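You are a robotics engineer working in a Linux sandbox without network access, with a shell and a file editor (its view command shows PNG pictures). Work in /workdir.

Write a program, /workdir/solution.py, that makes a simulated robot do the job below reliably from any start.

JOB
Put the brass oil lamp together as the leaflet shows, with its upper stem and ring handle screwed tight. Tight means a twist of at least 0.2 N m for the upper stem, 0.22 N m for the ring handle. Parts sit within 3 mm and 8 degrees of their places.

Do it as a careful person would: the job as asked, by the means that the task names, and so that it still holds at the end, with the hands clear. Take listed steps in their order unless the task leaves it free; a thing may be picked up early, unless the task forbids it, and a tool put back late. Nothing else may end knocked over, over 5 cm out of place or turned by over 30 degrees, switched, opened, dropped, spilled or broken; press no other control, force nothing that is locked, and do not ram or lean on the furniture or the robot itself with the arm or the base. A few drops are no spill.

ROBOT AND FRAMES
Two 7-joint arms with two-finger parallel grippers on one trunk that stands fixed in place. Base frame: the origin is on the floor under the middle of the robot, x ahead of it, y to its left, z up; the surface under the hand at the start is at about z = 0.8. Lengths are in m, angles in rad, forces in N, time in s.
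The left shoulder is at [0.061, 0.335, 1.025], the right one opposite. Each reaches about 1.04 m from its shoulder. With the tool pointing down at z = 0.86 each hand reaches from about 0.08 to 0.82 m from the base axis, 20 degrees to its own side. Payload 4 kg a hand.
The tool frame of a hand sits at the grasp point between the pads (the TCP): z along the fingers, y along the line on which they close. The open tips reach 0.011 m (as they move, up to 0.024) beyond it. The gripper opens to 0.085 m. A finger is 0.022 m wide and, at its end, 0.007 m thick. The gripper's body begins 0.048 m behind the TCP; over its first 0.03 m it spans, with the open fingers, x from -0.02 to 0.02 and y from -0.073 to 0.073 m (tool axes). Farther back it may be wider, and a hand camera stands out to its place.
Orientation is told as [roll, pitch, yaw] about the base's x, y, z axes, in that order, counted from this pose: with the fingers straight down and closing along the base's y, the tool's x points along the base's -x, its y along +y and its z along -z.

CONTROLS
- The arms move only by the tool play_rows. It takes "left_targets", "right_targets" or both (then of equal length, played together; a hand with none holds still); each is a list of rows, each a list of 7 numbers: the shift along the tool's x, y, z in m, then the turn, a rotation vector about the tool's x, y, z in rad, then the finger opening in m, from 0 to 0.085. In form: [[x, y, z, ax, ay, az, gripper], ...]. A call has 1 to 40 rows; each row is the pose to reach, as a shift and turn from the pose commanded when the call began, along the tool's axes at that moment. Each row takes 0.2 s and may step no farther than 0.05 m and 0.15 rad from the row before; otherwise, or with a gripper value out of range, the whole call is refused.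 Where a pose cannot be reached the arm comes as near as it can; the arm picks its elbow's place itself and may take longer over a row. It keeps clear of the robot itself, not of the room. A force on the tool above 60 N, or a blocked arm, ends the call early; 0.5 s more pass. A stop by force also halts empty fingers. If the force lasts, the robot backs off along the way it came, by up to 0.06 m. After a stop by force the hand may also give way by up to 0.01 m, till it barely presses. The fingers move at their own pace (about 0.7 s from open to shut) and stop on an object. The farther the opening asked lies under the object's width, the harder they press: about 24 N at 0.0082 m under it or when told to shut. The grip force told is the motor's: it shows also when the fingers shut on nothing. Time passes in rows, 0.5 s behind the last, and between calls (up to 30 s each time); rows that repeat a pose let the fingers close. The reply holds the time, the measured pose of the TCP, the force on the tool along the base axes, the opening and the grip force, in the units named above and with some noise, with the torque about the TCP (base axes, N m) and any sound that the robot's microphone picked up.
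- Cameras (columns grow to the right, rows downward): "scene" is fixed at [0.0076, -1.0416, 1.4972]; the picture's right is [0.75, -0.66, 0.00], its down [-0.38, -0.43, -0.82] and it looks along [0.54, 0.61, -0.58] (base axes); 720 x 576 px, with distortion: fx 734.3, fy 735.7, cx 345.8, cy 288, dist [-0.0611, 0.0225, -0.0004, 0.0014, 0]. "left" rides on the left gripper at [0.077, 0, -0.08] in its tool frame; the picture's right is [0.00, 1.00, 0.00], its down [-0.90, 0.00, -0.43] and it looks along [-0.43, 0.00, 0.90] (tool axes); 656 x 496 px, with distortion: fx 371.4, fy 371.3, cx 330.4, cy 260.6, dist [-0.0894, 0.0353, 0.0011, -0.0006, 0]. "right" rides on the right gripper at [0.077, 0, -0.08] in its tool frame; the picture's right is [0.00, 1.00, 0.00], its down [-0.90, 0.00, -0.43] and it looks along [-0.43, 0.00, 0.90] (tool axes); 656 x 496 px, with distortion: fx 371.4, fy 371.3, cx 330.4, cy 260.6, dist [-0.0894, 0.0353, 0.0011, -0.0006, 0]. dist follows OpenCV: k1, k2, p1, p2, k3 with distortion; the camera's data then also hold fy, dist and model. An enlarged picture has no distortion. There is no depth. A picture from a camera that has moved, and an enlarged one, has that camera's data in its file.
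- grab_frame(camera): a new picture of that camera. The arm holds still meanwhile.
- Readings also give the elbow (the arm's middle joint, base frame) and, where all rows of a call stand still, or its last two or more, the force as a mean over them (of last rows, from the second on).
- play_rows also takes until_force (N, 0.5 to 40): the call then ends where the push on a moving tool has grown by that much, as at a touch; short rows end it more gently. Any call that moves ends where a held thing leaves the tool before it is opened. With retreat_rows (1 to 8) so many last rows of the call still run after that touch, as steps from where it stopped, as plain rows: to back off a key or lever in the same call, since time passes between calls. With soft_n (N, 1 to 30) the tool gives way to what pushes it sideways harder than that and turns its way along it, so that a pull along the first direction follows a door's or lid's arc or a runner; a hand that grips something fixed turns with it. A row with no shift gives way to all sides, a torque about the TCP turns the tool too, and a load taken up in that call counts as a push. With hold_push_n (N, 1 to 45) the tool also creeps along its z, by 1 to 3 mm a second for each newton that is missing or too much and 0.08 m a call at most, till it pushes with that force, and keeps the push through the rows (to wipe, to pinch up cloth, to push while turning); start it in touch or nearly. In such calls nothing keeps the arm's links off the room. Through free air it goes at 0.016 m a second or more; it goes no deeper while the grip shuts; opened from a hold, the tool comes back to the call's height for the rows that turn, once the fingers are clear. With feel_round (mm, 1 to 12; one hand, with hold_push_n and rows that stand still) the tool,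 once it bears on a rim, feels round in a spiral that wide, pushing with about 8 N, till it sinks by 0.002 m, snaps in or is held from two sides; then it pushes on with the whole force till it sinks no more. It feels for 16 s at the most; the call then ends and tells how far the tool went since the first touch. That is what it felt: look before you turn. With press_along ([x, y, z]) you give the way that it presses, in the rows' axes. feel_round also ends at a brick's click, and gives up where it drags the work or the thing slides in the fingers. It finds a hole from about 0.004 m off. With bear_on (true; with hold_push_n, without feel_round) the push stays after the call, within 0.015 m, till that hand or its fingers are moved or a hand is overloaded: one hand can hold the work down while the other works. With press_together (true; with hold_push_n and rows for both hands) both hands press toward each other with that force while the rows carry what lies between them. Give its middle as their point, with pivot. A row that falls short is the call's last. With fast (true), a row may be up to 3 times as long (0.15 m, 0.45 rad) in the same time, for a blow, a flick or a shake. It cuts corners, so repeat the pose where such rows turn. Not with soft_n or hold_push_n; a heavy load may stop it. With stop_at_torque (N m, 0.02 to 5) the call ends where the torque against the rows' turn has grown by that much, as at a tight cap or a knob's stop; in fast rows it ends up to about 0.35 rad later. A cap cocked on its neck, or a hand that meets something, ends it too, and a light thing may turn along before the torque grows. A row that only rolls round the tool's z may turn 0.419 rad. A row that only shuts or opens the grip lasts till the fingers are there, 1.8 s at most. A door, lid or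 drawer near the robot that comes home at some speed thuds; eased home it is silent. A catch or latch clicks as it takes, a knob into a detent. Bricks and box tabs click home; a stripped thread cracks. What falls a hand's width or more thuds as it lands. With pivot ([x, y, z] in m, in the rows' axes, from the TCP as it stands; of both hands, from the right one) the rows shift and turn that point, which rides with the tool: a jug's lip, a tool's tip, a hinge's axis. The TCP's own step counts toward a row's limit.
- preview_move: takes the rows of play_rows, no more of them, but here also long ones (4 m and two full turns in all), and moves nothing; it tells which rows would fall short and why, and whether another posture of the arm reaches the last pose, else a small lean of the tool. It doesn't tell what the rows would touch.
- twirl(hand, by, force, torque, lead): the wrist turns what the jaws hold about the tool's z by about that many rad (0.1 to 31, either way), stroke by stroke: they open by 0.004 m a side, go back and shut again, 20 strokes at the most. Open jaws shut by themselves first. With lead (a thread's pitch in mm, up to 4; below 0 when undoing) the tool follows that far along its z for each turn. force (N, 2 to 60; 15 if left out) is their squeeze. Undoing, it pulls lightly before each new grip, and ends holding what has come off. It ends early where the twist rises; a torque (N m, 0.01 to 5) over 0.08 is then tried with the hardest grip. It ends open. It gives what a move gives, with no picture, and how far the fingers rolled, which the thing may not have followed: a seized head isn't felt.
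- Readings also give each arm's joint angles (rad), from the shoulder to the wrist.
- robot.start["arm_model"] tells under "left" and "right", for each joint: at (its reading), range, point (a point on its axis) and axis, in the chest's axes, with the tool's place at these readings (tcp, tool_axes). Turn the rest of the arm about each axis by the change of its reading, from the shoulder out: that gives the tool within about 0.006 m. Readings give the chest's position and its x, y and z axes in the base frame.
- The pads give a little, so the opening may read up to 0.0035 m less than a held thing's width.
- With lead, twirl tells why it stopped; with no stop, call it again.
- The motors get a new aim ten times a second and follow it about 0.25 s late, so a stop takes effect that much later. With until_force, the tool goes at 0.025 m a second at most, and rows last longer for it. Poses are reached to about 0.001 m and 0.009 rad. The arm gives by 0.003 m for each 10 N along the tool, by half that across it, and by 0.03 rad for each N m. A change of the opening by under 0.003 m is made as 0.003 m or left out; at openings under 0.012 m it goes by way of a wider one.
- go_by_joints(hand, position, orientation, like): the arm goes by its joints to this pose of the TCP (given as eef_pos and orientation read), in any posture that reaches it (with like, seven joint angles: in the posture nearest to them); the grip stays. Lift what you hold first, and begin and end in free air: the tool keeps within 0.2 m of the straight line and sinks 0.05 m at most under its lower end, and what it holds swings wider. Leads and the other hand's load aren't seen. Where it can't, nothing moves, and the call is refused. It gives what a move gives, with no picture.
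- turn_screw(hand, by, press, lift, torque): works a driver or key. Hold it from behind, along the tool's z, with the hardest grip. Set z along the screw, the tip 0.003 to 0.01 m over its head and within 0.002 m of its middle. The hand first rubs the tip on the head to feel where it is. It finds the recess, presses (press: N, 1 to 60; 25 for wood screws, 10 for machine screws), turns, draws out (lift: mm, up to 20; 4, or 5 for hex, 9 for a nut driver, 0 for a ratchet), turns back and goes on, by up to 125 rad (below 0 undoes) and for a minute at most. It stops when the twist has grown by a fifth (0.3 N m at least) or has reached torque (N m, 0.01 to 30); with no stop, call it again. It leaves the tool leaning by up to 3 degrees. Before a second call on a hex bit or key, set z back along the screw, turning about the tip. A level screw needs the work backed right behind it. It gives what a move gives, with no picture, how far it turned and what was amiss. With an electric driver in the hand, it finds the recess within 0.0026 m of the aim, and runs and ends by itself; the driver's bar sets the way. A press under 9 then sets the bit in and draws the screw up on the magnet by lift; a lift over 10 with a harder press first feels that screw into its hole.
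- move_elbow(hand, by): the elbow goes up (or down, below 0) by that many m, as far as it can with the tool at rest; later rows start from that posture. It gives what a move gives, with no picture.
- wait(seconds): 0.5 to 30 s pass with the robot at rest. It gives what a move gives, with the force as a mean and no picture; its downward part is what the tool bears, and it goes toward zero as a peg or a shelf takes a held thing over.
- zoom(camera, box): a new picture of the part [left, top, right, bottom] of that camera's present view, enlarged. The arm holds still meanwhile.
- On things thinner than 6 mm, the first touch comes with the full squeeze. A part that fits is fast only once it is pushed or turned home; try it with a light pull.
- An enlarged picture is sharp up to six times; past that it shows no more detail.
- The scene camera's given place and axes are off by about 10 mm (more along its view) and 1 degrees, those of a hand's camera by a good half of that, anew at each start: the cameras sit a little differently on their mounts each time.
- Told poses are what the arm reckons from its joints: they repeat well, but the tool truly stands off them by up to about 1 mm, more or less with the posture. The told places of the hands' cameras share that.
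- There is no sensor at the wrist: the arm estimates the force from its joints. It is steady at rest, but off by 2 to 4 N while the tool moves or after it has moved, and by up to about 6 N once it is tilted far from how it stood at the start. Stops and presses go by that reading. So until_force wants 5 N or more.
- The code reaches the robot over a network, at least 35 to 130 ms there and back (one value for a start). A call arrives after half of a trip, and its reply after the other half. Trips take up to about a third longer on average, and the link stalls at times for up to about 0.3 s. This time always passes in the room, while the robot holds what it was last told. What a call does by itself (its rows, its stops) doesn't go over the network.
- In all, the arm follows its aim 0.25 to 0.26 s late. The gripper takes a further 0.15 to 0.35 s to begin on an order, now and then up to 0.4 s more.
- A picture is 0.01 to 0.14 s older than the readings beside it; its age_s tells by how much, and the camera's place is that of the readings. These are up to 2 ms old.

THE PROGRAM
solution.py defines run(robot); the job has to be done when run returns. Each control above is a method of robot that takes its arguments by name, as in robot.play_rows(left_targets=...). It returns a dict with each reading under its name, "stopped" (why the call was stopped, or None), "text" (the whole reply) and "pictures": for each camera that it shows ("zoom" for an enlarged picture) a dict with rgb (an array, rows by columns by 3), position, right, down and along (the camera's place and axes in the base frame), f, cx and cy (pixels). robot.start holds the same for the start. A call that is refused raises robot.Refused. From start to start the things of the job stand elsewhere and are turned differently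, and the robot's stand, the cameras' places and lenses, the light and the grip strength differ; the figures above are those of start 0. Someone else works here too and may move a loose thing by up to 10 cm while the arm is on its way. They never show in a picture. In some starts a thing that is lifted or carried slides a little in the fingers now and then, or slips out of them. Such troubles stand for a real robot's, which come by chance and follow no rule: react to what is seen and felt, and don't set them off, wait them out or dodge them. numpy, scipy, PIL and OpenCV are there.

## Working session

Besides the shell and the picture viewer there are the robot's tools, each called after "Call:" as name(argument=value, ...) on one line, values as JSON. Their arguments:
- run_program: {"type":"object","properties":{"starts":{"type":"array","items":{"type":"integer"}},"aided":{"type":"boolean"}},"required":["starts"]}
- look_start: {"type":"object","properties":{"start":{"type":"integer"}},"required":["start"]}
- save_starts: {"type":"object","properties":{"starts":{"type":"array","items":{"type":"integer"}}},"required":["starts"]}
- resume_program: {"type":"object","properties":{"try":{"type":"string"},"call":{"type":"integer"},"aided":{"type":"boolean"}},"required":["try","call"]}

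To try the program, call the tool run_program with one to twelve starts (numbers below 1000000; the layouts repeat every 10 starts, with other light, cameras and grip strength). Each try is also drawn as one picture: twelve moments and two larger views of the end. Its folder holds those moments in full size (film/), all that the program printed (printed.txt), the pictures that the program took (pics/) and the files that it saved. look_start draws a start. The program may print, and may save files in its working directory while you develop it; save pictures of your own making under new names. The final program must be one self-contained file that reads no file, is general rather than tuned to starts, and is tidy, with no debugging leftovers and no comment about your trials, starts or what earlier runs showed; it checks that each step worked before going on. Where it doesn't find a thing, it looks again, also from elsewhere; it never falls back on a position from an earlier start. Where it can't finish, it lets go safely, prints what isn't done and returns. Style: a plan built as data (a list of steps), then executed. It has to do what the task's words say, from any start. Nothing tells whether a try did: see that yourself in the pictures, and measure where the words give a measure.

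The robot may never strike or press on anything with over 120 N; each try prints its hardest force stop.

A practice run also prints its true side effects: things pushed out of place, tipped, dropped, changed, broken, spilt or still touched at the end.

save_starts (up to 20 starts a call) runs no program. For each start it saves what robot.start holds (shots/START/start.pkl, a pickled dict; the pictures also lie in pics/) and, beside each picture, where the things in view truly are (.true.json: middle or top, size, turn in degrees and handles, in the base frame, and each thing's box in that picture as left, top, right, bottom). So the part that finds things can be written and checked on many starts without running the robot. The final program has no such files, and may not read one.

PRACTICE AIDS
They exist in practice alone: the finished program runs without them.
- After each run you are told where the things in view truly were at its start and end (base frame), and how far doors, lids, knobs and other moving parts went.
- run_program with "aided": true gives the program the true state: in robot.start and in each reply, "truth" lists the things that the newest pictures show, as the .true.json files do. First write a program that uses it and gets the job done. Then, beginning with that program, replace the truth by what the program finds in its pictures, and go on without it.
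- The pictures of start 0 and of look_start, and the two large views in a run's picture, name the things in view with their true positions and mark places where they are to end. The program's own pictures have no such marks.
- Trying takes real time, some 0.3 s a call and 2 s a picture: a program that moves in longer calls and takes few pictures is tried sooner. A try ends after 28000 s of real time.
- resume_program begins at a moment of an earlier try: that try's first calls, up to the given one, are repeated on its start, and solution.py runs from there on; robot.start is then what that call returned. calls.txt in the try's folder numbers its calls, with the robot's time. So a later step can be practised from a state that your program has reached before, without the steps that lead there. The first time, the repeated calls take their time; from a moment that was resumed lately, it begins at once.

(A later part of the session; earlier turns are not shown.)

```bash
cd /workdir && cat src/j_*.py src/k_*.py
```

```text
# ---------------------------------------------------------------- where wide pictures show brass

PLAN_CELL = 2.5 * MM
LARGE = (PAN, FOOT, FONT, BAR)


@dataclass(eq=False)
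class Site:
    """A place that deserves a close look, with the sorts of part that may lie there."""
    centre: np.ndarray
    radius: float
    kinds: list
    views: list = field(default_factory=list)
    verdict: tuple = (None, None, 0.0)


def brass_plan(bench, views):
    """For each cell of the table's plan, how well the views agree that brass stands over it, and at what height."""
    heights = bench.table + np.arange(6, 50, 2.5) * MM
    total = np.zeros((len(heights), *field_points(PLAN_CELL).shape), np.uint16)
    for view in views:
        covered = np.zeros(view.size[::-1], np.uint8)
        for thing in bench.things:
            silhouette(view, *thing.body, covered)
        for layer, z in zip(total, heights):
            layer += onto_field(view, view.brass * (1 - covered[..., None]), z, PLAN_CELL)
    brass = total[..., 0] / np.maximum(total[..., 1], np.float32(640))
    brass *= heights[:, None, None] > bench.ground(np.dstack([field_points(PLAN_CELL), brass[0]])) + 4 * MM
    return brass.max(0), np.tensordot(heights, brass ** 6, 1) / (brass ** 6 + 1e-9).sum(0)


def footprint(points, shape):
    """Marks the cells of a plan under points that are given from its corner."""
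    mask = np.zeros(shape, np.uint8)
    mask[tuple(np.clip((points[:, :2] / PLAN_CELL).round().astype(int), 0, np.array(shape) - 1).T)] = 1
    return cv2.morphologyEx(mask, cv2.MORPH_CLOSE, np.ones((3, 3)))


def find_sites(bench, views, wanted):
    """Places where the wanted sorts of part may lie, the likeliest first."""
    plan, height = brass_plan(bench, views)
    spots, sites = np.dstack([field_points(PLAN_CELL), height]), []

    def claim(points):
        plan[cv2.dilate(footprint(points - (*FIELD_ORIGIN, 0), plan.shape), np.ones((5, 5))) > 0] = 0.3

    for thing in bench.things:
        claim(apply(thing.T, thing.kind.shape.cloud(2 * MM)))
    for kind in (kind for kind in LARGE if kind in wanted):
        matches = []
        for turn in spin(np.arange(0, 2 * np.pi / kind.turns, 4 * DEG) if kind.turns else np.zeros(1)):
            inside = footprint(apply(turn, kind.shape.cloud(2 * MM)) + 32 * PLAN_CELL, (65, 65))
            beside = cv2.dilate(inside, np.ones((7, 7))) - cv2.dilate(inside, np.ones((3, 3)))
            score = cv2.filter2D(plan, -1, inside / inside.sum() - beside / beside.sum())
            matches.append((score.max(), spots[np.unravel_index(score.argmax(), plan.shape)], turn))
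        score, centre, turn = max(matches, key=lambda match: match[0])
        if score > 0.15:
            claim(apply(turn, kind.shape.cloud(2 * MM)) + centre)
            sites.append(Site(np.r_[centre[:2], bench.ground(centre[None])[0] + kind.height / 2], kind.shape.radius + 0.012, [kind]))
    small, peaks = list(dict.fromkeys(kind for kind in wanted if kind not in LARGE)), []
    smooth = cv2.GaussianBlur(plan, (0, 0), 0.8) * (np.abs(bench.ground(spots) - bench.table) < 0.05)
    while small and smooth.max() > 0.55:
        top = np.unravel_index(smooth.argmax(), plan.shape)
        labels = ndimage.label(smooth > smooth[top] - 0.15)[0]
        blob = (labels == labels[top]) & (np.linalg.norm((spots - spots[top])[..., :2], axis=2) < 0.075)
        if ndimage.distance_transform_edt(blob).max() * PLAN_CELL < 0.033:
            centre = spots[blob].mean(0)
            near_mat = np.mean([bench.ground(centre[None], border)[0] > bench.table for border in (0.03, 0.06, 0.1, 0.15)])
            peaks.append((smooth[top] + 0.3 * near_mat, Site(centre, 0.05, small)))
        labels = ndimage.label(smooth > 0.5)[0]
        smooth[cv2.dilate(blob.astype(np.uint8), np.ones((5, 5))) > 0] = 0
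        smooth[(labels == labels[top]) & (cv2.dilate(blob.astype(np.uint8), np.ones((13, 13))) > 0)] = 0
    return sites + [site for _, site in sorted(peaks, key=lambda peak: -peak[0])]


@functools.cache
def resting(kind):
    """The rotations in which a sort of part stays put on a level top, the upright one first."""
    centre = kind.shape.cloud(2.5 * MM).mean(0)
    planes = ConvexHull(kind.shape.vertices - centre).equations
    under = -planes[:, :3] * planes[:, 3:]
    steady = planes[(under @ planes[:, :3].T + planes[:, 3]).max(1) < 0.05 * MM]
    for nudge in rot(np.r_[np.eye(3), -np.eye(3)] * 8 * DEG):
        met = (steady[:, :3] @ nudge @ planes[:, :3].T / -planes[:, 3]).argmax(1)
        steady = steady[angle_between(planes[met, :3], steady[:, :3]) < 35 * DEG]
    downs = [-UP]
    for down in steady[np.argsort(-steady[:, 3]), :3]:
        alike = spin(np.arange(0, 1, 1 / (kind.turns or 72)) * 2 * np.pi)[:, :3, :3] @ down
        alike = np.r_[alike, alike * (1, 1, -1)] if kind.flips else alike
        if kind is not FOOT and angle_between(alike[:, None], downs).min() > 20 * DEG:
            downs.append(down)
    return [swing(down, -UP) for down in downs]


# ---------------------------------------------------------------- telling which part lies at a site, and how

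LOOSE, LEVEL = (4 * MM,) * 3 + (0.2,) * 3, (4 * MM,) * 3 + (0.004, 0.004, 0.2)


class Outlines:
    """The brass in a site's pictures on a coarse grid, for trying silhouettes against."""
    HALF, SHIFT = 80, 40

    def __init__(self, bench, site):
        self.site, self.cell = site, site.radius / 50
        self.steps = np.mgrid[-24:25:1.5, -24:25:1.5, -18:25:1.5].reshape(3, -1).T * self.cell
        self.maps, size = [], 2 * self.HALF
        known = [apply(T, shape.cloud(1.5 * MM)) for shape, T in bench.bodies()[len(bench.mats):]
                 if np.linalg.norm(apply(T, shape.middle) - site.centre) < shape.radius + 3 * site.radius]
        for view in site.views:
            uv, depth = view.project(site.centre)
            scale = depth / view.K[0, 0] / self.cell
            crop = cv2.warpAffine(cv2.blur(view.brass, (max(1, round(1 / scale)),) * 2),
                                  np.c_[np.eye(2) * scale, self.HALF - uv * scale], (size, size)) / np.float32(255)

            def cells(points, view=view, uv=uv, scale=scale):
                return ((view.project(points)[0] - uv) * scale).round().astype(int)

            evidence = 2 * crop[..., 0] - crop[..., 1]
            for points in known:
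                evidence *= 1 - self.splat(cells(points) + self.HALF, (size, size))
            moved = np.clip(cells(site.centre + self.steps) + self.SHIFT, 0, 2 * self.SHIFT)
            self.maps.append((cells, np.pad(evidence, size), moved @ (1, 2 * self.SHIFT + 1)))

    @staticmethod
    def splat(cells, size):
        mask = np.zeros((size[1] + 4, size[0] + 4), np.float32)
        mask[tuple((cells[((cells >= 0) & (cells < size)).all(1)] + 2).T[::-1])] = 1
        return cv2.morphologyEx(mask, cv2.MORPH_CLOSE, np.ones((3, 3)))[2:-2, 2:-2]

    def match(self, kind, R, middle):
        """Where a part so turned covers most brass and least else: that area, its share of the silhouette and the pose."""
        cloud = kind.shape.cloud(1.5 * MM if kind not in LARGE else 2 * MM)
        points = (cloud[(cloud[:, 2] >= kind.brass[0] * MM) & (cloud[:, 2] <= kind.brass[1] * MM)] - kind.shape.middle) @ R.T + middle
        total, area = 0, 0
        for cells, evidence, moved in self.maps:
            at = cells(points) - cells(middle)
            low, size = at.min(0), np.ptp(at, axis=0) + 1
            mask, (x, y) = self.splat(at - low, size), low + 3 * self.HALF - self.SHIFT
            window = evidence[y:y + size[1] + 2 * self.SHIFT, x:x + size[0] + 2 * self.SHIFT]
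            total, area = total + cv2.matchTemplate(window, mask, cv2.TM_CCORR).ravel()[moved], area + mask.sum()
        best = total.argmax()
        return Match(kind, total[best], total[best] / area, R, self.site.centre + self.steps[best])

    def climb(self, match):
        """Turns a match while that makes it better."""
        axes = np.eye(3)[:3 if match.kind.turns else 2]
        for angle in np.array([20, 20, 10, 10, 5]) * DEG * min(1, 0.04 / match.kind.shape.radius):
            tried = [self.match(match.kind, match.R @ turn, match.middle) for turn in rot(np.r_[axes, -axes] * angle)]
            match = max([match, *tried], key=lambda match: match.area)
        return match


@dataclass
class Match:
    kind: Kind
    area: float
    share: float
    R: np.ndarray
    middle: np.ndarray


def attitudes(kind, R):
    """Rotations that stand for all the ways in which a part may rest so."""
    on_end = abs(R[2, 2]) > 0.999
    period = 2 * np.pi / kind.turns if on_end and kind.turns else 2 * np.pi
    count = 1 if on_end and not kind.turns else int(np.ceil(period / np.clip(8 * MM / kind.shape.radius, 6 * DEG, 30 * DEG)))
    return spin(np.arange(count) * period / count)[:, :3, :3] @ R


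def settled(bench, kind, T, views, slack, without=()):
    """A guess at a part's pose, fitted to its close pictures."""
    guess = Guess(kind.shape, T, slack)
    fit([guess], views, bench.bodies(without), np.multiply((3, 2, 1.2, 0.7, 0.5), 2 if kind in LARGE else 1), 0.7 * MM)
    return guess


def recognise(bench, site):
    """The missing part that best explains a site's pictures and how well they bear it out, or (None, 0)."""
    kinds = [kind for kind in site.kinds if kind in bench.missing]
    if len(site.views) < 2 or not kinds:
        return None, 0.0
    outlines, level, free = Outlines(bench, site), [], []
    for kind, R in ((kind, R) for kind in kinds for R in resting(kind)):
        tried = sorted((outlines.match(kind, R, site.centre) for R in attitudes(kind, R)), key=lambda match: -match.area)
        level += tried[:1] + [match for match in tried if angle_between(match.R[:, 2], tried[0].R[:, 2]) > 120 * DEG][:1]
    most = max(100, *(match.area for match in level))
    for match in sorted((outlines.climb(match) for match in level if match.area > 0.55 * most), key=lambda match: -match.area):
        if not any(other.kind is match.kind and angle_between(other.R[:, 2], match.R[:, 2]) < 12 * DEG for other in free):
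            free.append(match)
    free = [match for match in free if match.area > 0.7 * free[0].area][:8]
    rated = []
    for match in free + [match for match in level if match.area > 0.5 * most and any(match.kind is other.kind for other in free)]:
        on_end = abs(match.R[2, 2]) > 0.9999
        guess = settled(bench, match.kind, pose(match.R, match.middle - match.R @ match.kind.shape.middle), site.views,
                        LEVEL if on_end else LOOSE)
        evidence = (guess.borne.sum() - 0.3 * guess.shown.sum()) * (1 + 0.1 * on_end + 0.1 * (guess.T[2, 2] > 0.8))
        rated.append((evidence, guess.support, Thing(match.kind, guess.T)))
    for view in site.views:
        view.forget()
    note('rated', site.centre / MM, len(site.views), *[(t.kind.name, np.degrees(np.arccos(min(1, t.T[2, 2]))), e / MM, s) for e, s, t in sorted(rated, key=lambda r: -r[0])[:3]])  # dev
    _, support, thing = max(rated, key=lambda entry: entry[0], default=(0, 0.0, None))
    return thing, support


def verdict(bench, site):
    """What recognise makes of a site; it is asked again only where something has changed."""
    near = [thing for thing in bench.things if np.linalg.norm(thing.middle - site.centre) < thing.kind.shape.radius + 1.5 * site.radius]
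    known, thing, _ = site.verdict
    if known != (len(site.views), near) or (thing and thing.kind not in bench.missing):
        site.verdict = (len(site.views), near), *recognise(bench, site)
    return site.verdict[1:]


def overlaps(bench, thing):
    """Whether a thing would lie in the place of a known one."""
    tree = cKDTree(apply(thing.T, thing.kind.shape.cloud(3 * MM)))
    others = [apply(other.T, other.kind.shape.cloud(3 * MM)) for other in bench.things if other is not thing]
    return any((tree.query(points, distance_upper_bound=0.01)[0] < 2.5 * MM).sum() > 0.2 * min(tree.n, len(points)) for points in others)


def accept(bench, sites):
    """Notes the parts that the pictures of these sites bear out, the clearest first; gives the sites that are left."""
    for least in (0.62, 0.55, 0.5, 0.47):
        for site in list(sites):
            thing, support = verdict(bench, site)
            if support > least and not overlaps(bench, thing):
                bench.add(thing)
                sites = [other for other in sites if other is not site]
    return sites


# ---------------------------------------------------------------- choosing how to take a part and put it down

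BACK_OFF = np.array([8, 18, 30, 45]) * MM


@functools.cache
def grasps(kind):
    """Ways to hold a sort of part: tool poses in its frame, the widths held and how poor each is."""
    rows = []
    for width, closing, low, high in np.array(kind.grips) * MM:
        tip, spots = fingertip(width), np.outer(np.linspace(low, high, 5), UP)
        for pitch, across, depth in itertools.product(np.arange(-120, 181, 10) * DEG, (-6, 0, 6), (4, 8, 13)):
            G = pose(rot(UP * (closing / MM - 90) * DEG) @ TOOL_DOWN @ rot(pitch * EY), spots[2])
            G = G @ pose(p=(across * MM, 0, depth * MM - tip))
            x, _, z = apply(inv(G), spots).T
            touch = ramp(np.minimum(11 * MM - np.abs(x), tip - z), 0, 4.5 * MM).mean()
            if touch > 0.45:
                rows.append((G, width, 2 * (1 - touch) + 0.01 * abs(across) + 0.25 * min(abs(pitch - 44 * DEG), 1.5)))
    G, widths, costs = map(np.array, zip(*rows))
    fits = np.zeros(len(G), bool)
    for width in np.unique(widths):
        fits[widths == width] = hand_room(G[widths == width], width + 4 * MM, kind.shape.cloud(2.5 * MM), 2 * MM) > 1.5 * MM
    return G[fits], widths[fits], costs[fits]


def look_alikes(kind):
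    """The turns of a sort of part that make no difference to a grip."""
    count = kind.turns or 24
    turns = spin(np.arange(count) * 2 * np.pi / count)
    return np.r_[turns, turns @ upside_down(kind)] if kind.flips else turns


def upside_down(kind):
    return pose(np.diag([1.0, -1.0, -1.0]), UP * kind.height)


@dataclass
class Goal:
    """Poses at which a part is held, how far it goes straight up from them, and a cost for the tool's poses there."""
    poses: np.ndarray
    rise: float
    cost: callable = lambda tools: 0.0


@dataclass
class Stance:
    """How the hand stands at a part: it comes or goes open by way of back, and laden by way of above."""
    cost: float
    tool: np.ndarray
    part: np.ndarray
    opening: float
    back: np.ndarray
    above: np.ndarray
    q_back: np.ndarray
    q_above: np.ndarray


class Stances:
    """All the ways in which one arm can hold a part at a goal."""

    def __init__(self, bench, arm, thing, goal, holds, widths):
        self.bench, self.arm, self.kind, poses = bench, arm, thing.kind, goal.poses
        self.poses, self.rise, self.widths = poses, goal.rise, widths
        self.tools = poses @ holds[:, None]
        self.rough = np.full(self.tools.shape[:2], np.inf)
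        for n, tools in enumerate(self.tools):
            clear = bench.above_ground(tools, hand_corners(widths[n] + 4 * MM))
            some = clear > 1.5 * MM
            if some.any():
                self.rough[n, some] = self.reaches(tools[some])[1].min(1) + 0.8 * ramp(clear[some], 5 * MM, 1.5 * MM) ** 2
        self.rough += goal.cost(self.tools)
        self.bound = self.rough.min(1)
        centre = apply(poses[0], thing.kind.shape.middle)
        points = np.concatenate([bench.cloud([thing]), Space.of_arm(arm.other, arm.other.rest)])
        away = np.linalg.norm(points - centre, axis=1) - np.linalg.norm(poses[:, :3, 3] - poses[0, :3, 3], axis=1).max()
        self.points = np.r_[points[away < 0.08], thin_out(points[(away >= 0.08) & (away < 0.45)], 8 * MM)]
        self.tree = cKDTree(self.points)

    def reaches(self, tools):
        q, low = self.arm.chain.postures(tools)
        high = self.arm.chain.postures(shifted(tools, UP * self.rise))[1]
        return q, (low + high) / 2 + 0.08 * effort(q, self.arm.q)

    def best(self, n):
        """The best stance with the n-th hold, or None."""
        options = np.argsort(self.rough[n])[:np.isfinite(self.rough[n]).sum()]
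        room = hand_room(self.tools[n, options], self.widths[n] + 6 * MM, self.points, 10 * MM)
        costs = np.where(room > 1.5 * MM, self.rough[n, options] + self.cramped(room), np.inf)
        best = None
        for k in np.argsort(costs)[:4]:
            if costs[k] < (best.cost if best else np.inf):
                stance = self.checked(n, options[k])
                best = stance if stance and (not best or stance.cost < best.cost) else best
        return best

    @staticmethod
    def cramped(room):
        return ramp(room, 10 * MM, 1.5 * MM) ** 2

    def follow(self, q, tools):
        """The postures along these tool poses if they are easy and free, else None."""
        chain = self.arm.chain
        path = chain.follow(q, tools)
        if path is None or np.isinf(chain.strain(path)).any():
            return None
        return path if self.tree.query(chain.spine(path), distance_upper_bound=0.08)[0].min() > 0.07 else None

    def checked(self, n, k):
        tool, width = self.tools[n, k], self.widths[n]
        above = shifted(tool, np.outer(np.linspace(0, self.rise, 2 + int(self.rise / 0.015)), UP))
        laden = hand_room(above, width, self.points, 10 * MM).min()
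        (q,), (costs,) = self.reaches(tool[None])
        paths = (self.follow(start, above[[0, len(above) // 2, -1]]) for start in q[np.argsort(costs)[:min(3, np.isfinite(costs).sum())]])
        rising = next((path for path in paths if path is not None), None) if laden > 1.5 * MM else None
        if rising is None:
            return None
        own, best = apply(self.poses[k], self.kind.shape.cloud(3 * MM)), None
        ways = [(-tool[:3, 2], 0.0), (UP, 0.1)]
        ways += [(tool[:3, 0], 0.5), (-tool[:3, 0], 0.5)] if self.rise == 0 else []
        for spare, (way, extra) in itertools.product((18 * MM, 11 * MM, 6 * MM), ways):
            cost = self.rough[n, k] + extra + 0.7 * ramp(spare, 18 * MM, 6 * MM) ** 2
            if best and cost + self.cramped(laden) >= best.cost:
                continue
            opening, back = min(width + spare, WIDE_OPEN), shifted(tool, np.outer(np.r_[0, BACK_OFF], way))
            room = min(hand_room(back, opening, self.points, 10 * MM).min(), hand_room(back[1:], opening, own, 3 * MM).min() * 4,
                       self.bench.above_ground(back, hand_corners(opening)).min() * 3, laden)
            cost += self.cramped(room)
            leaving = self.follow(rising[0], back[-1:]) if room > 1.5 * MM and not (best and cost >= best.cost) else None
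            if leaving is not None:
                best = Stance(cost, tool, self.poses[k], opening, back[-1], above[-1], leaving[-1], rising[-1])
        return best


@dataclass
class Transfer:
    cost: float
    arm: Arm
    hold: np.ndarray
    width: float
    pick: Stance
    place: Stance


def plan_transfer(bench, arm, thing, goal, beat=np.inf):
    """The best way for one arm to take a thing to a goal, or None."""
    holds, widths, costs = grasps(thing.kind)
    lever = np.cross(thing.T[2, :3], thing.kind.shape.cloud(3 * MM).mean(0) - holds[:, :3, 3])
    costs = costs + np.linalg.norm(lever, axis=1) / 0.05 * (abs(thing.T[2, 2]) < 0.8)
    for kind, hand, along in bench.tried:
        costs = costs + 0.5 * (kind is thing.kind and hand == arm.hand) * (angle_between(holds[:, :3, 2], along) < 25 * DEG)
    picks = Stances(bench, arm, thing, Goal(thing.T @ look_alikes(thing.kind), 0.035), holds, widths)
    some = np.nonzero(np.isfinite(picks.bound))[0]
    if not len(some):
        return None
    places = Stances(bench, arm, thing, goal, holds[some], widths[some])
    bound, best = (costs + picks.bound)[some] + places.bound, None
    for m in np.argsort(bound):
        if bound[m] >= beat:
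            break
        n = some[m]
        place = places.best(m)
        pick = place and bound[m] - places.bound[m] + place.cost < beat and picks.best(n)
        if pick and costs[n] + pick.cost + place.cost < beat:
            best = Transfer(costs[n] + pick.cost + place.cost, arm, holds[n], widths[n], pick, place)
            beat = best.cost - 0.1
    return best
```

```bash
cd /workdir && cat src/l_*.py src/m_*.py src/o_*.py src/q_*.py src/x_dev.py
```

```text
# ---------------------------------------------------------------- getting about and choosing where to look from

OUTLOOKS = tool_pose((0, 0, 0), *np.reshape(np.meshgrid(np.arange(16) * np.pi / 8,
                                                       np.array([-50, -30, -10, 15, 35, 55, 75]) * DEG), (2, -1)))
CLEAR_OF_FINGERS = unit((0, -0.2, 1))


def travel(bench, arm, q):
    """Takes an arm round everything to a posture."""
    route = Space(bench, arm).route(arm.q, q)
    if route is None:
        raise Trouble("there is no free way for the arm")
    for node in route[1:]:
        go_evenly(arm, node)


def make_way(bench, arm):
    if effort(arm.q, arm.rest) > 0.25:
        travel(bench, arm, arm.rest)


def posture_for(arm, tool):
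    """An easy posture near the present one that reaches a pose, or None."""
    (q,), (costs,) = arm.chain.postures(tool[None])
    best = np.argmin(costs + 0.15 * effort(q, arm.q))
    path = arm.chain.follow(q[best], [tool]) if np.isfinite(costs[best]) else None
    return None if path is None else path[-1]


def vantages(bench, arm, centre, radius, distances, worth, without=(), haste=0.35):
    """Free postures in which an arm's camera sees the ball about centre, the best first.

    worth gives a cost for each direction from there to the camera.
    """
    cameras = OUTLOOKS @ CAMERA
    towards, points = -cameras[:, :3, :3] @ CLEAR_OF_FINGERS, bench.cloud([*without, arm.load], 6 * MM) - centre
    along = points @ towards.T
    in_the_way = (along > radius) & (along < max(distances)) & ((points ** 2).sum(1)[:, None] - along ** 2 < (0.8 * radius) ** 2)
    cost = worth(towards) + 3 * np.minimum(in_the_way.sum(0) * (3 * MM / radius) ** 2, 1)
    tools = np.concatenate([shifted(OUTLOOKS, centre + distance * towards - cameras[:, :3, 3]) for distance in distances])
    q, strain = arm.chain.postures(tools)
    cost = np.concatenate([cost + 0.3 * n for n in range(len(distances))])
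    cost += 12 * np.maximum((centre[1] - tools[:, 1, 3]) * SIDE[arm.hand], 0)
    total = strain + haste * effort(q, arm.q) + cost[:, None]
    space = Space(bench, arm)
    for k in np.argsort(total.min(1))[:min(40, np.isfinite(total.min(1)).sum())]:
        path = arm.chain.follow(q[k, total[k].argmin()], tools[k:k + 1])
        if path is not None and space.room(path)[0] > Space.MARGIN:
            yield path[0]


def look_from(bench, arm, postures):
    """Goes to the first of these postures to which there is a free way; tells whether there was one."""
    space = Space(bench, arm)
    for q in itertools.islice(postures, 5):
        route = space.route(arm.q, q)
        if route:
            for node in route[1:]:
                go_evenly(arm, node)
            return True
    return False


def choose_rest(bench, arm, spot):
    """Has an arm wait from now on at its own side, where its camera watches the lamp at this spot."""
    wanted = unit((-0.3, SIDE[arm.hand], 0.55))
    places = vantages(bench, arm, spot + 0.18 * UP, 0.03, (0.38, 0.42), lambda towards: 4 * angle_between(towards, wanted),
                      [bench.part(FOOT)], haste=0.0)
    arm.rest = next(places, arm.rest)


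# ---------------------------------------------------------------- the survey, and close looks at single parts

SURVEY = ((0.52, 0.42, 0, 35), (0.69, 0.40, -25, 30), (0.70, 0.22, 0, 30), (0.61, 0.03, -25, 27),
          (0.50, 0.02, 45, 35), (0.55, 0.20, 80, 15), (0.45, 0.20, 0, 55), (0.56, 0.30, -70, 20))
SURVEY_HEIGHT, PARKED = 0.33, (0.40, 0.45, 0.36)


def survey_poses(bench, arm):
    side = SIDE[arm.hand]
    return [tool_pose((x, y * side, bench.table + SURVEY_HEIGHT), yaw * side * DEG, tilt * DEG) for x, y, yaw, tilt in SURVEY]


def survey(bench, arms):
    """Pictures the table in pairs from many sides, sets the cameras by that and maps what stands there."""
    for arm in arms.values():
        parked = tool_pose(np.multiply(PARKED, (1, SIDE[arm.hand], 1)) + bench.table * UP, 0, 25 * DEG)
        arm.line(shifted(arm.T, (parked - arm.T)[:3, 3] * (0, 0, 1)), 0.04)
        arm.rest = posture_for(arm, parked)
    firsts, seconds = [], []
    for arm in arms.values():
        make_way(bench, arm.other)
        for tool in survey_poses(bench, arm):
            q = posture_for(arm, tool)
            if q is not None:
                go_evenly(arm, q)
                firsts.append(arm.frame())
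                arm.line(arm.T @ pose(p=0.04 * SIDE[arm.hand] * EY), 0.04)
                seconds.append(arm.frame())
                keep(firsts[-1], "survey"), keep(seconds[-1], "survey")  # dev
    bench.table = calibrate(arms, firsts, bench.table)
    for arm in arms.values():
        balance(arm, firsts, bench.table)
    clouds = [stereo_points(a, arms[b.hand].correct(b)) for a, b in zip(firsts, seconds)]
    bench.mats, bench.edge = find_mats(firsts, bench.table), find_edge(clouds, bench.table)
    relief = find_relief(firsts, clouds, bench.table)
    bench.clutter = clutter_points(bench, relief)
    take_stock(bench, arms, firsts, 4)
    bench.clutter = clutter_points(bench, relief)


def search(bench, arms, lost):
    """Pictures the table anew, strikes off what no longer lies where it did, and looks for all that is missing."""
    wide = []
    for arm in sorted(arms.values(), key=lambda arm: -effort(arm.q, arm.rest)):
        get_ready(bench, arm)
        for tool in survey_poses(bench, arm):
            postures = (posture_for(arm, shifted(tool, rise * UP)) for rise in (0.0, 0.05))
            if look_from(bench, arm, (q for q in postures if q is not None and Space(bench, arm).room(q[None])[0] > Space.MARGIN)):
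                wide.append(arm.frame())
                keep(wide[-1], "wide")  # dev
    for thing in bench.loose:
        thing.lost = thing not in [arm.load for arm in arms.values()] and brassiness(thing, wide) < 0.45
        note("brassiness", thing.kind.name, brassiness(thing, wide))  # dev
    bench.drop_lost()
    take_stock(bench, arms, wide, 4, [Site(thing.middle, max(0.05, thing.kind.shape.radius + 0.012), [thing.kind]) for thing in lost if thing.host])


def brassiness(thing, views):
    """How much like brass these views show the place of a thing."""
    points = apply(thing.T, thing.kind.shape.cloud(3 * MM))
    samples = [view.brass[tuple(uv[view.inside(uv)].astype(int).T[::-1])] for view in views for uv in [view.project(points)[0]]]
    brass, shown = np.concatenate(samples).sum(0) + 255.0
    return brass / shown


def get_ready(bench, arm):
    """Clears the way and the sight for an arm that is to look about."""
    make_way(bench, arm.other)
    if not arm.load:
        arm.fingers(WIDE_OPEN)


def take_stock(bench, arms, wide, rounds, hints=()):
    """Has close looks where wide pictures hint at missing parts, and notes those that are there."""
    seen = []
    for _ in range(rounds):
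        sites = [next((old for old in seen if np.linalg.norm(old.centre - site.centre) < 8 * MM and site.kinds[0] in old.kinds), site)
                 for site in find_sites(bench, wide, bench.missing)]
        sites = [site for site in (*hints, *sites) if site not in seen or (site.verdict[2] > 0.3 and len(site.views) < 6)]
        sites = sites[:len(bench.missing) + 1]
        note("sites", len(sites), [k.name for k in bench.missing])  # dev
        examine(bench, arms, sites)
        seen = accept(bench, sites + [site for site in seen if site not in sites])
        if not bench.missing or not sites:
            break


def shows(bench, arm, point, radius):
    """Whether a hand's camera has the ball about a point in its picture, clear of the fingers and of tall things."""
    camera = arm.T @ CAMERA
    x = apply(inv(camera), point)
    fingers = apply(inv(CAMERA), finger_shape(round(arm.gap / MM)).cloud(4 * MM))
    tall = bench.clutter[np.linalg.norm(bench.clutter - point, axis=1) > 2 * radius + 0.03]
    in_the_way = cKDTree(np.linspace(point, camera[:3, 3], 40)).query(tall, distance_upper_bound=0.02)[0] < 0.6 * radius
    return ((np.abs(x[:2]) + radius < x[2] * np.array([0.85, 0.62])).all() and in_the_way.sum() < 6
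            and angle_between(fingers, x).min() * x[2] > radius)


def examine(bench, arms, sites):
    """Takes close pictures of each site from sides that are new to it."""
    def novelty(site, towards):
        return np.min([angle_between(towards, view.eye - site.centre) for view in site.views] + [towards[..., 0] + 9], 0)

    middle = np.mean([T[1, 3] for _, T in bench.mats] or [0.0])
    wanted = {site: max(3, len(site.views) + 2) for site in sites}
    for arm in sorted(arms.values(), key=lambda arm: -effort(arm.q, arm.rest)):
        own = [site for site in sites if (site.centre[1] > middle) == (arm.hand == "left")]
        while own := [site for site in own if len(site.views) < wanted[site]]:
            seed = min(own, key=lambda site: (len(site.views), np.linalg.norm(site.centre - np.mean([s.centre for s in own], 0))))
            had = len(seed.views)
            get_ready(bench, arm)
            look_from(bench, arm, vantages(
                bench, arm, seed.centre, 0.04, (0.33, 0.38, 0.28) if len(own) > 2 else (0.26, 0.32, 0.38),
                lambda towards: 2 * np.abs(towards[:, 2] - 0.72) + 4 * ramp(novelty(seed, towards), 65 * DEG, 15 * DEG)))
            for site in own:
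                towards = unit((arm.T @ CAMERA)[:3, 3] - site.centre)
                if shows(bench, arm, site.centre, min(0.5 * site.radius, 0.04)) and novelty(site, towards) > 22 * DEG:
                    site.views.append(arm.zoom(site.centre, site.radius))
                    keep(site.views[-1], "site", centre=site.centre, radius=site.radius, kinds=[k.name for k in site.kinds])  # dev
            own = [site for site in own if site is not seed or len(site.views) > had]


def zoom_on(arm, points, border=8 * MM):
    """An enlarged picture that holds these points."""
    centre = (points.min(0) + points.max(0)) / 2
    return arm.zoom(centre, 1.1 * np.linalg.norm(points - centre, axis=1).max() + border)


def grounded(bench, kind, R, middle):
    """The pose in which a part so turned rests on the table or mat with its middle over a point."""
    T = pose(R, middle - R @ kind.shape.middle)
    low = apply(T, kind.shape.vertices)
    return shifted(T, UP * (bench.ground(low, 0.0) - low[:, 2]).max())


# ---------------------------------------------------------------- room on the table

RING_TOP = 0.285


def lamp_spot(bench, arms):
    """A place for the foot on the bare table, near enough for a hand to come straight down on the lamp's top."""
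    y, back = (g.ravel() for g in np.meshgrid(np.arange(-0.16, 0.161, 0.005), np.arange(0.075, 0.26, 0.005)))
    spots = np.c_[np.polyval(bench.edge, y) + back, y, np.full(len(y), bench.table)]
    cost = np.min([arm.chain.postures(tool_pose(spots + RING_TOP * UP, 0, 0))[1].min(1) for arm in arms.values()], 0)
    cost += 0.6 * ramp(back, 0.11, 0.075) + 2 * np.abs(y - bench.part(FOOT).T[1, 3])
    cost[bench.ground(spots, FOOT.shape.high[0] + 5 * MM) > bench.table] = np.inf
    if len(bench.clutter):
        cost += 5 * ramp(cKDTree(bench.clutter[:, :2]).query(spots[:, :2])[0], 0.2, 0.08) ** 2
    for thing in bench.things:
        if thing.kind is not FOOT:
            away = reach_of(thing, spots)
            cost += 0.6 * (away < FOOT_ROOM) + 0.15 * ramp(away, FOOT_ROOM + 0.03, FOOT_ROOM)
    if np.isinf(cost.min()):
        raise Trouble("the table has no free place for the foot within reach")
    return spots[cost.argmin()]


FOOT_ROOM = 0.075


def reach_of(thing, spots):
    """How near a thing comes to each of these spots, seen from above."""
    return cKDTree(apply(thing.T, thing.kind.shape.cloud(3 * MM))[:, :2]).query(spots[..., :2])[0]


def free_spots(bench, thing, count=2):
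    """Level places with room round them where a thing can be put for a while, the best first."""
    radius = thing.kind.shape.radius
    spots = np.dstack([field_points(0.015), np.zeros(field_points(0.015).shape[:2])]).reshape(-1, 3)
    spots[:, 2] = bench.ground(spots, radius + 5 * MM)
    points = np.concatenate([bench.clutter] + [apply(T, shape.cloud(6 * MM)) for shape, T in bench.bodies([thing])[len(bench.mats):]])
    room = np.minimum(cKDTree(points[:, :2]).query(spots[:, :2])[0], np.linalg.norm((spots - bench.spot)[:, :2], axis=1) - 0.09) - radius
    inside = spots[:, 0] - np.polyval(bench.edge, spots[:, 1]) - radius
    cost = 3 * ramp(room, 0.07, 0.01) ** 2 + ramp(inside, 0.08, 0.02) + 3 * np.abs(spots[:, 0] - 0.58) + np.linalg.norm(spots - thing.middle, axis=1)
    cost += 0.3 * (spots[:, 2] == bench.table)
    cost[(room < 0.01) | (inside < 0.02) | (np.abs(spots[:, 1]) > 0.4) | (spots[:, 2] != bench.ground(spots, -radius - 5 * MM))] = np.inf
    found = []
    while len(found) < count and np.isfinite(cost.min()):
        found.append(spots[cost.argmin()])
        cost[np.linalg.norm(spots - found[-1], axis=1) < 0.1] = np.inf
    return found


def resting_poses(bench, kind, spot):
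    """The poses in which a sort of part can rest at a spot, the upright ones first."""
    poses = []
    for R in resting(kind):
        T = grounded(bench, kind, R, spot)
        poses.append(pose(p=spot) @ spin(np.arange(24) * np.pi / 12) @ pose(p=-spot) @ T)
    return np.concatenate(poses)


# ---------------------------------------------------------------- carrying out the plan

ATTEMPTS = 7


def get_bearings(bench, arms, step):
    """Frees the hands from tight places, and looks for the parts that have gone astray or that a step needs."""
    for arm in arms.values():
        withdraw(arm)
    lost = bench.drop_lost()
    if lost or step.kind in bench.missing:
        search(bench, arms, lost)


def next_step(bench):
    return next((step for step in PLAN if step not in bench.done), None)


def carry_out(bench, arms):
    """Does the steps in their order; after a setback it goes back to the first one that is not done."""
    setbacks = dict.fromkeys(PLAN, 0)
    while step := next_step(bench):
        try:
            get_bearings(bench, arms, step)
            step = next_step(bench)
            bench.done[step] = step.action(bench, arms, step)
            bench.tried.clear()
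            checkpoint("s%d" % PLAN.index(step), (bench, arms))  # dev
        except Trouble as trouble:
            print(f"Setback ({step}): {trouble}")
            note("SETBACK", step, trouble), checkpoint("trouble", (bench, arms))  # dev
            setbacks[step] += 1
            if setbacks[step] == ATTEMPTS:
                raise


def give_up(bench, arms):
    """Puts down what the hands hold and takes them away."""
    for arm in arms.values():
        with contextlib.suppress(Trouble):
            withdraw(arm)
            if arm.load:
                put_away(bench, arm)
            if arm.rest is not None:
                make_way(bench, arm)


def run(robot):
    robot = Recorder(robot)  # dev
    bench, readings = Bench(), dict(robot.start)
    arms = {hand: Arm(robot, hand, readings) for hand in HANDS}
    arms["left"].other, arms["right"].other = arms["right"], arms["left"]
    readings.pop("pictures")  # dev
    try:
        survey(bench, arms)
        checkpoint("survey", (bench, arms))  # dev
        carry_out(bench, arms)
        print("The lamp is together.")
    except Trouble as trouble:
        give_up(bench, arms)
        print(f"Gave up: {trouble}. Not done: {'; '.join(str(step) for step in PLAN if step not in bench.done)}.")


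# ================================================================ development only
import pickle, time, os, sys, glob
np.set_printoptions(precision=2, suppress=True, linewidth=200)
def keep(view, tag, **more):
    d = {k: v for k, v in view.__dict__.items() if k not in ("layers", "brass")}
    d["rgb"] = cv2.imencode(".png", view.rgb)[1]
    with open("views.pkl", "ab") as f:
        pickle.dump((tag, d, dict(more, call=Recorder.count)), f)
    return view
def _fmt(w):
    if isinstance(w, (float, np.floating)): return "%.2f" % w
    if isinstance(w, (list, tuple)): return "(" + " ".join(map(_fmt, w)) + ")"
    return str(w)
def note(*words):
    with open("log.txt", "a") as f:
        print("#", Recorder.count, "cpu%.0f" % time.process_time(), *map(_fmt, words), file=f)
class Recorder:
    count = 0
    def __init__(self, robot):
        self.robot, self.Refused, self.start = robot, robot.Refused, robot.start
    def __getattr__(self, control):
        def call(**a):
            hand = a.get("hand") or a.get("camera") or ("left" if "left_targets" in a else "right")
            rows = a.get(hand + "_targets")
            opts = {k: (np.round(v, 3).tolist() if not isinstance(v, str) else v) for k, v in a.items() if "targets" not in k and k not in ("hand", "camera", "like", "orientation")}
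            what = f"{control} {hand[0]} " + (f"n{len(rows)} {np.array(rows[-1]) * (1000, 1000, 1000, 57.3, 57.3, 57.3, 1000)} " if rows else "") + str(opts or "")
            try:
                r = getattr(self.robot, control)(**a)
            except self.robot.Refused as e:
                print("R", what, "REFUSED", e, file=open("log.txt", "a")); raise
            Recorder.count += 1
            with open("log.txt", "a") as f:
                if hand + "_eef_pos" in r:
                    g = lambda n: np.array(r[f"{hand}_{n}"])
                    print(Recorder.count, "t%.0f" % r["time"], what, "->", g("eef_pos") * 1000, "F", g("force").round(1), "M", g("moment"), "gap %.1f/%.0f" % (g("finger_gap") * 1000, g("finger_force")), (r["stopped"] or "").replace("the force on the tool changed by as much as was asked", "TOUCH").replace("; the commanded pose now lies on the row's line, as far along as the tool got", ""), file=f)
                    known = ("time:", "left_", "right_", "chest", "truth", "left joints allow", "right joints allow", "stopped in row")
                    rest = [l for l in r["text"].split("\n") if l.strip() and not l.startswith(known)]
                    if rest: print("    TEXT", " | ".join(rest)[:600], file=f)
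                else:
                    print(Recorder.count, what, file=f)
            return r
        return call
class _P(pickle.Pickler):
    def persistent_id(self, o):
        if isinstance(o, Kind): return ("kind", o.name)
        if isinstance(o, Recorder): return ("robot",)
        if isinstance(o, Step): return ("step", PLAN.index(o))
        if isinstance(o, type) and o.__module__ == Kind.__module__: return ("class", o.__name__)
    def reducer_override(self, o):
        if type(o).__module__ == Kind.__module__ and not isinstance(o, type) and not callable(o):
            return (object.__new__, (type(o),), {k: v for k, v in o.__dict__.items() if k not in ("layers", "brass", "pictures")})
        return NotImplemented
def checkpoint(name, state):
    note("CHECKPOINT", name)
    with open(f"state_{Recorder.count:04d}_{name}.pkl", "wb") as f:
        _P(f).dump(state)
def restore(path, robot):
    class U(pickle.Unpickler):
        def persistent_load(self, p):
            return robot if p[0] == "robot" else PLAN[p[1]] if p[0] == "step" else globals()[p[1]] if p[0] == "class" else next(k for k in KINDS if k.name == p[1])
    Recorder.count = int(os.path.basename(path).split("_")[1])
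    out = U(open(path, "rb")).load()
    out[0].__dict__.setdefault("tried", [])
    for a in out[1].values(): a.__dict__.setdefault("trail", [])
    return out
def describe(transfer):
    def one(st):
        z = st.tool[:3, 2]
        return 'tilt %.0f az %.0f camz %.2f open %.0f c %.2f' % (np.degrees(np.arccos(-z[2])), np.degrees(np.arctan2(z[1], z[0])), st.tool[2, 0], st.opening * 1000, st.cost)
    return transfer and '%s %.2f w%.0f | %s | %s' % (transfer.arm.hand, transfer.cost, transfer.width * 1000, one(transfer.pick), one(transfer.place))
def upgrade(bench, arms):
    """old pickles"""
    bench.done = {}
    for a in arms.values(): a.stance = a.origin = None
    for t in bench.things: t.host, t.lost = None, False
    for step in PLAN:
        c = [t for t in bench.things if t.kind is step.kind and getattr(t, "mounted", False)]
        if c and step.action is mount:
            t = min(c, key=lambda t: np.linalg.norm(t.T[:3, 3] - apply(bench.part(step.host).T, np.array(step.seat) * MM)))
            t.host = bench.part(step.host); bench.done[step] = t
            if t.kind is WICK: t.T = t.host.T @ pose(p=np.array(step.seat) * MM)
        elif c: bench.done[step] = c[0]
    return bench, arms
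def spy(arm):
    """aided runs: the true turns of the lamp's parts"""
    if "truth" in arm.readings or getattr(spy, "on", False):
        arm.other.zoom(arm.T[:3, 3] - 0.05 * UP, 0.12)
        note("TRUE", *["%s %.0f z%.0f" % (t["name"].split()[-1], t["yaw"], t["centre"][2] * 1000) for t in arm.readings["truth"] if t["name"].split()[-1] in ("foot", "font", "stem", "bar", "handle", "lid")])
```

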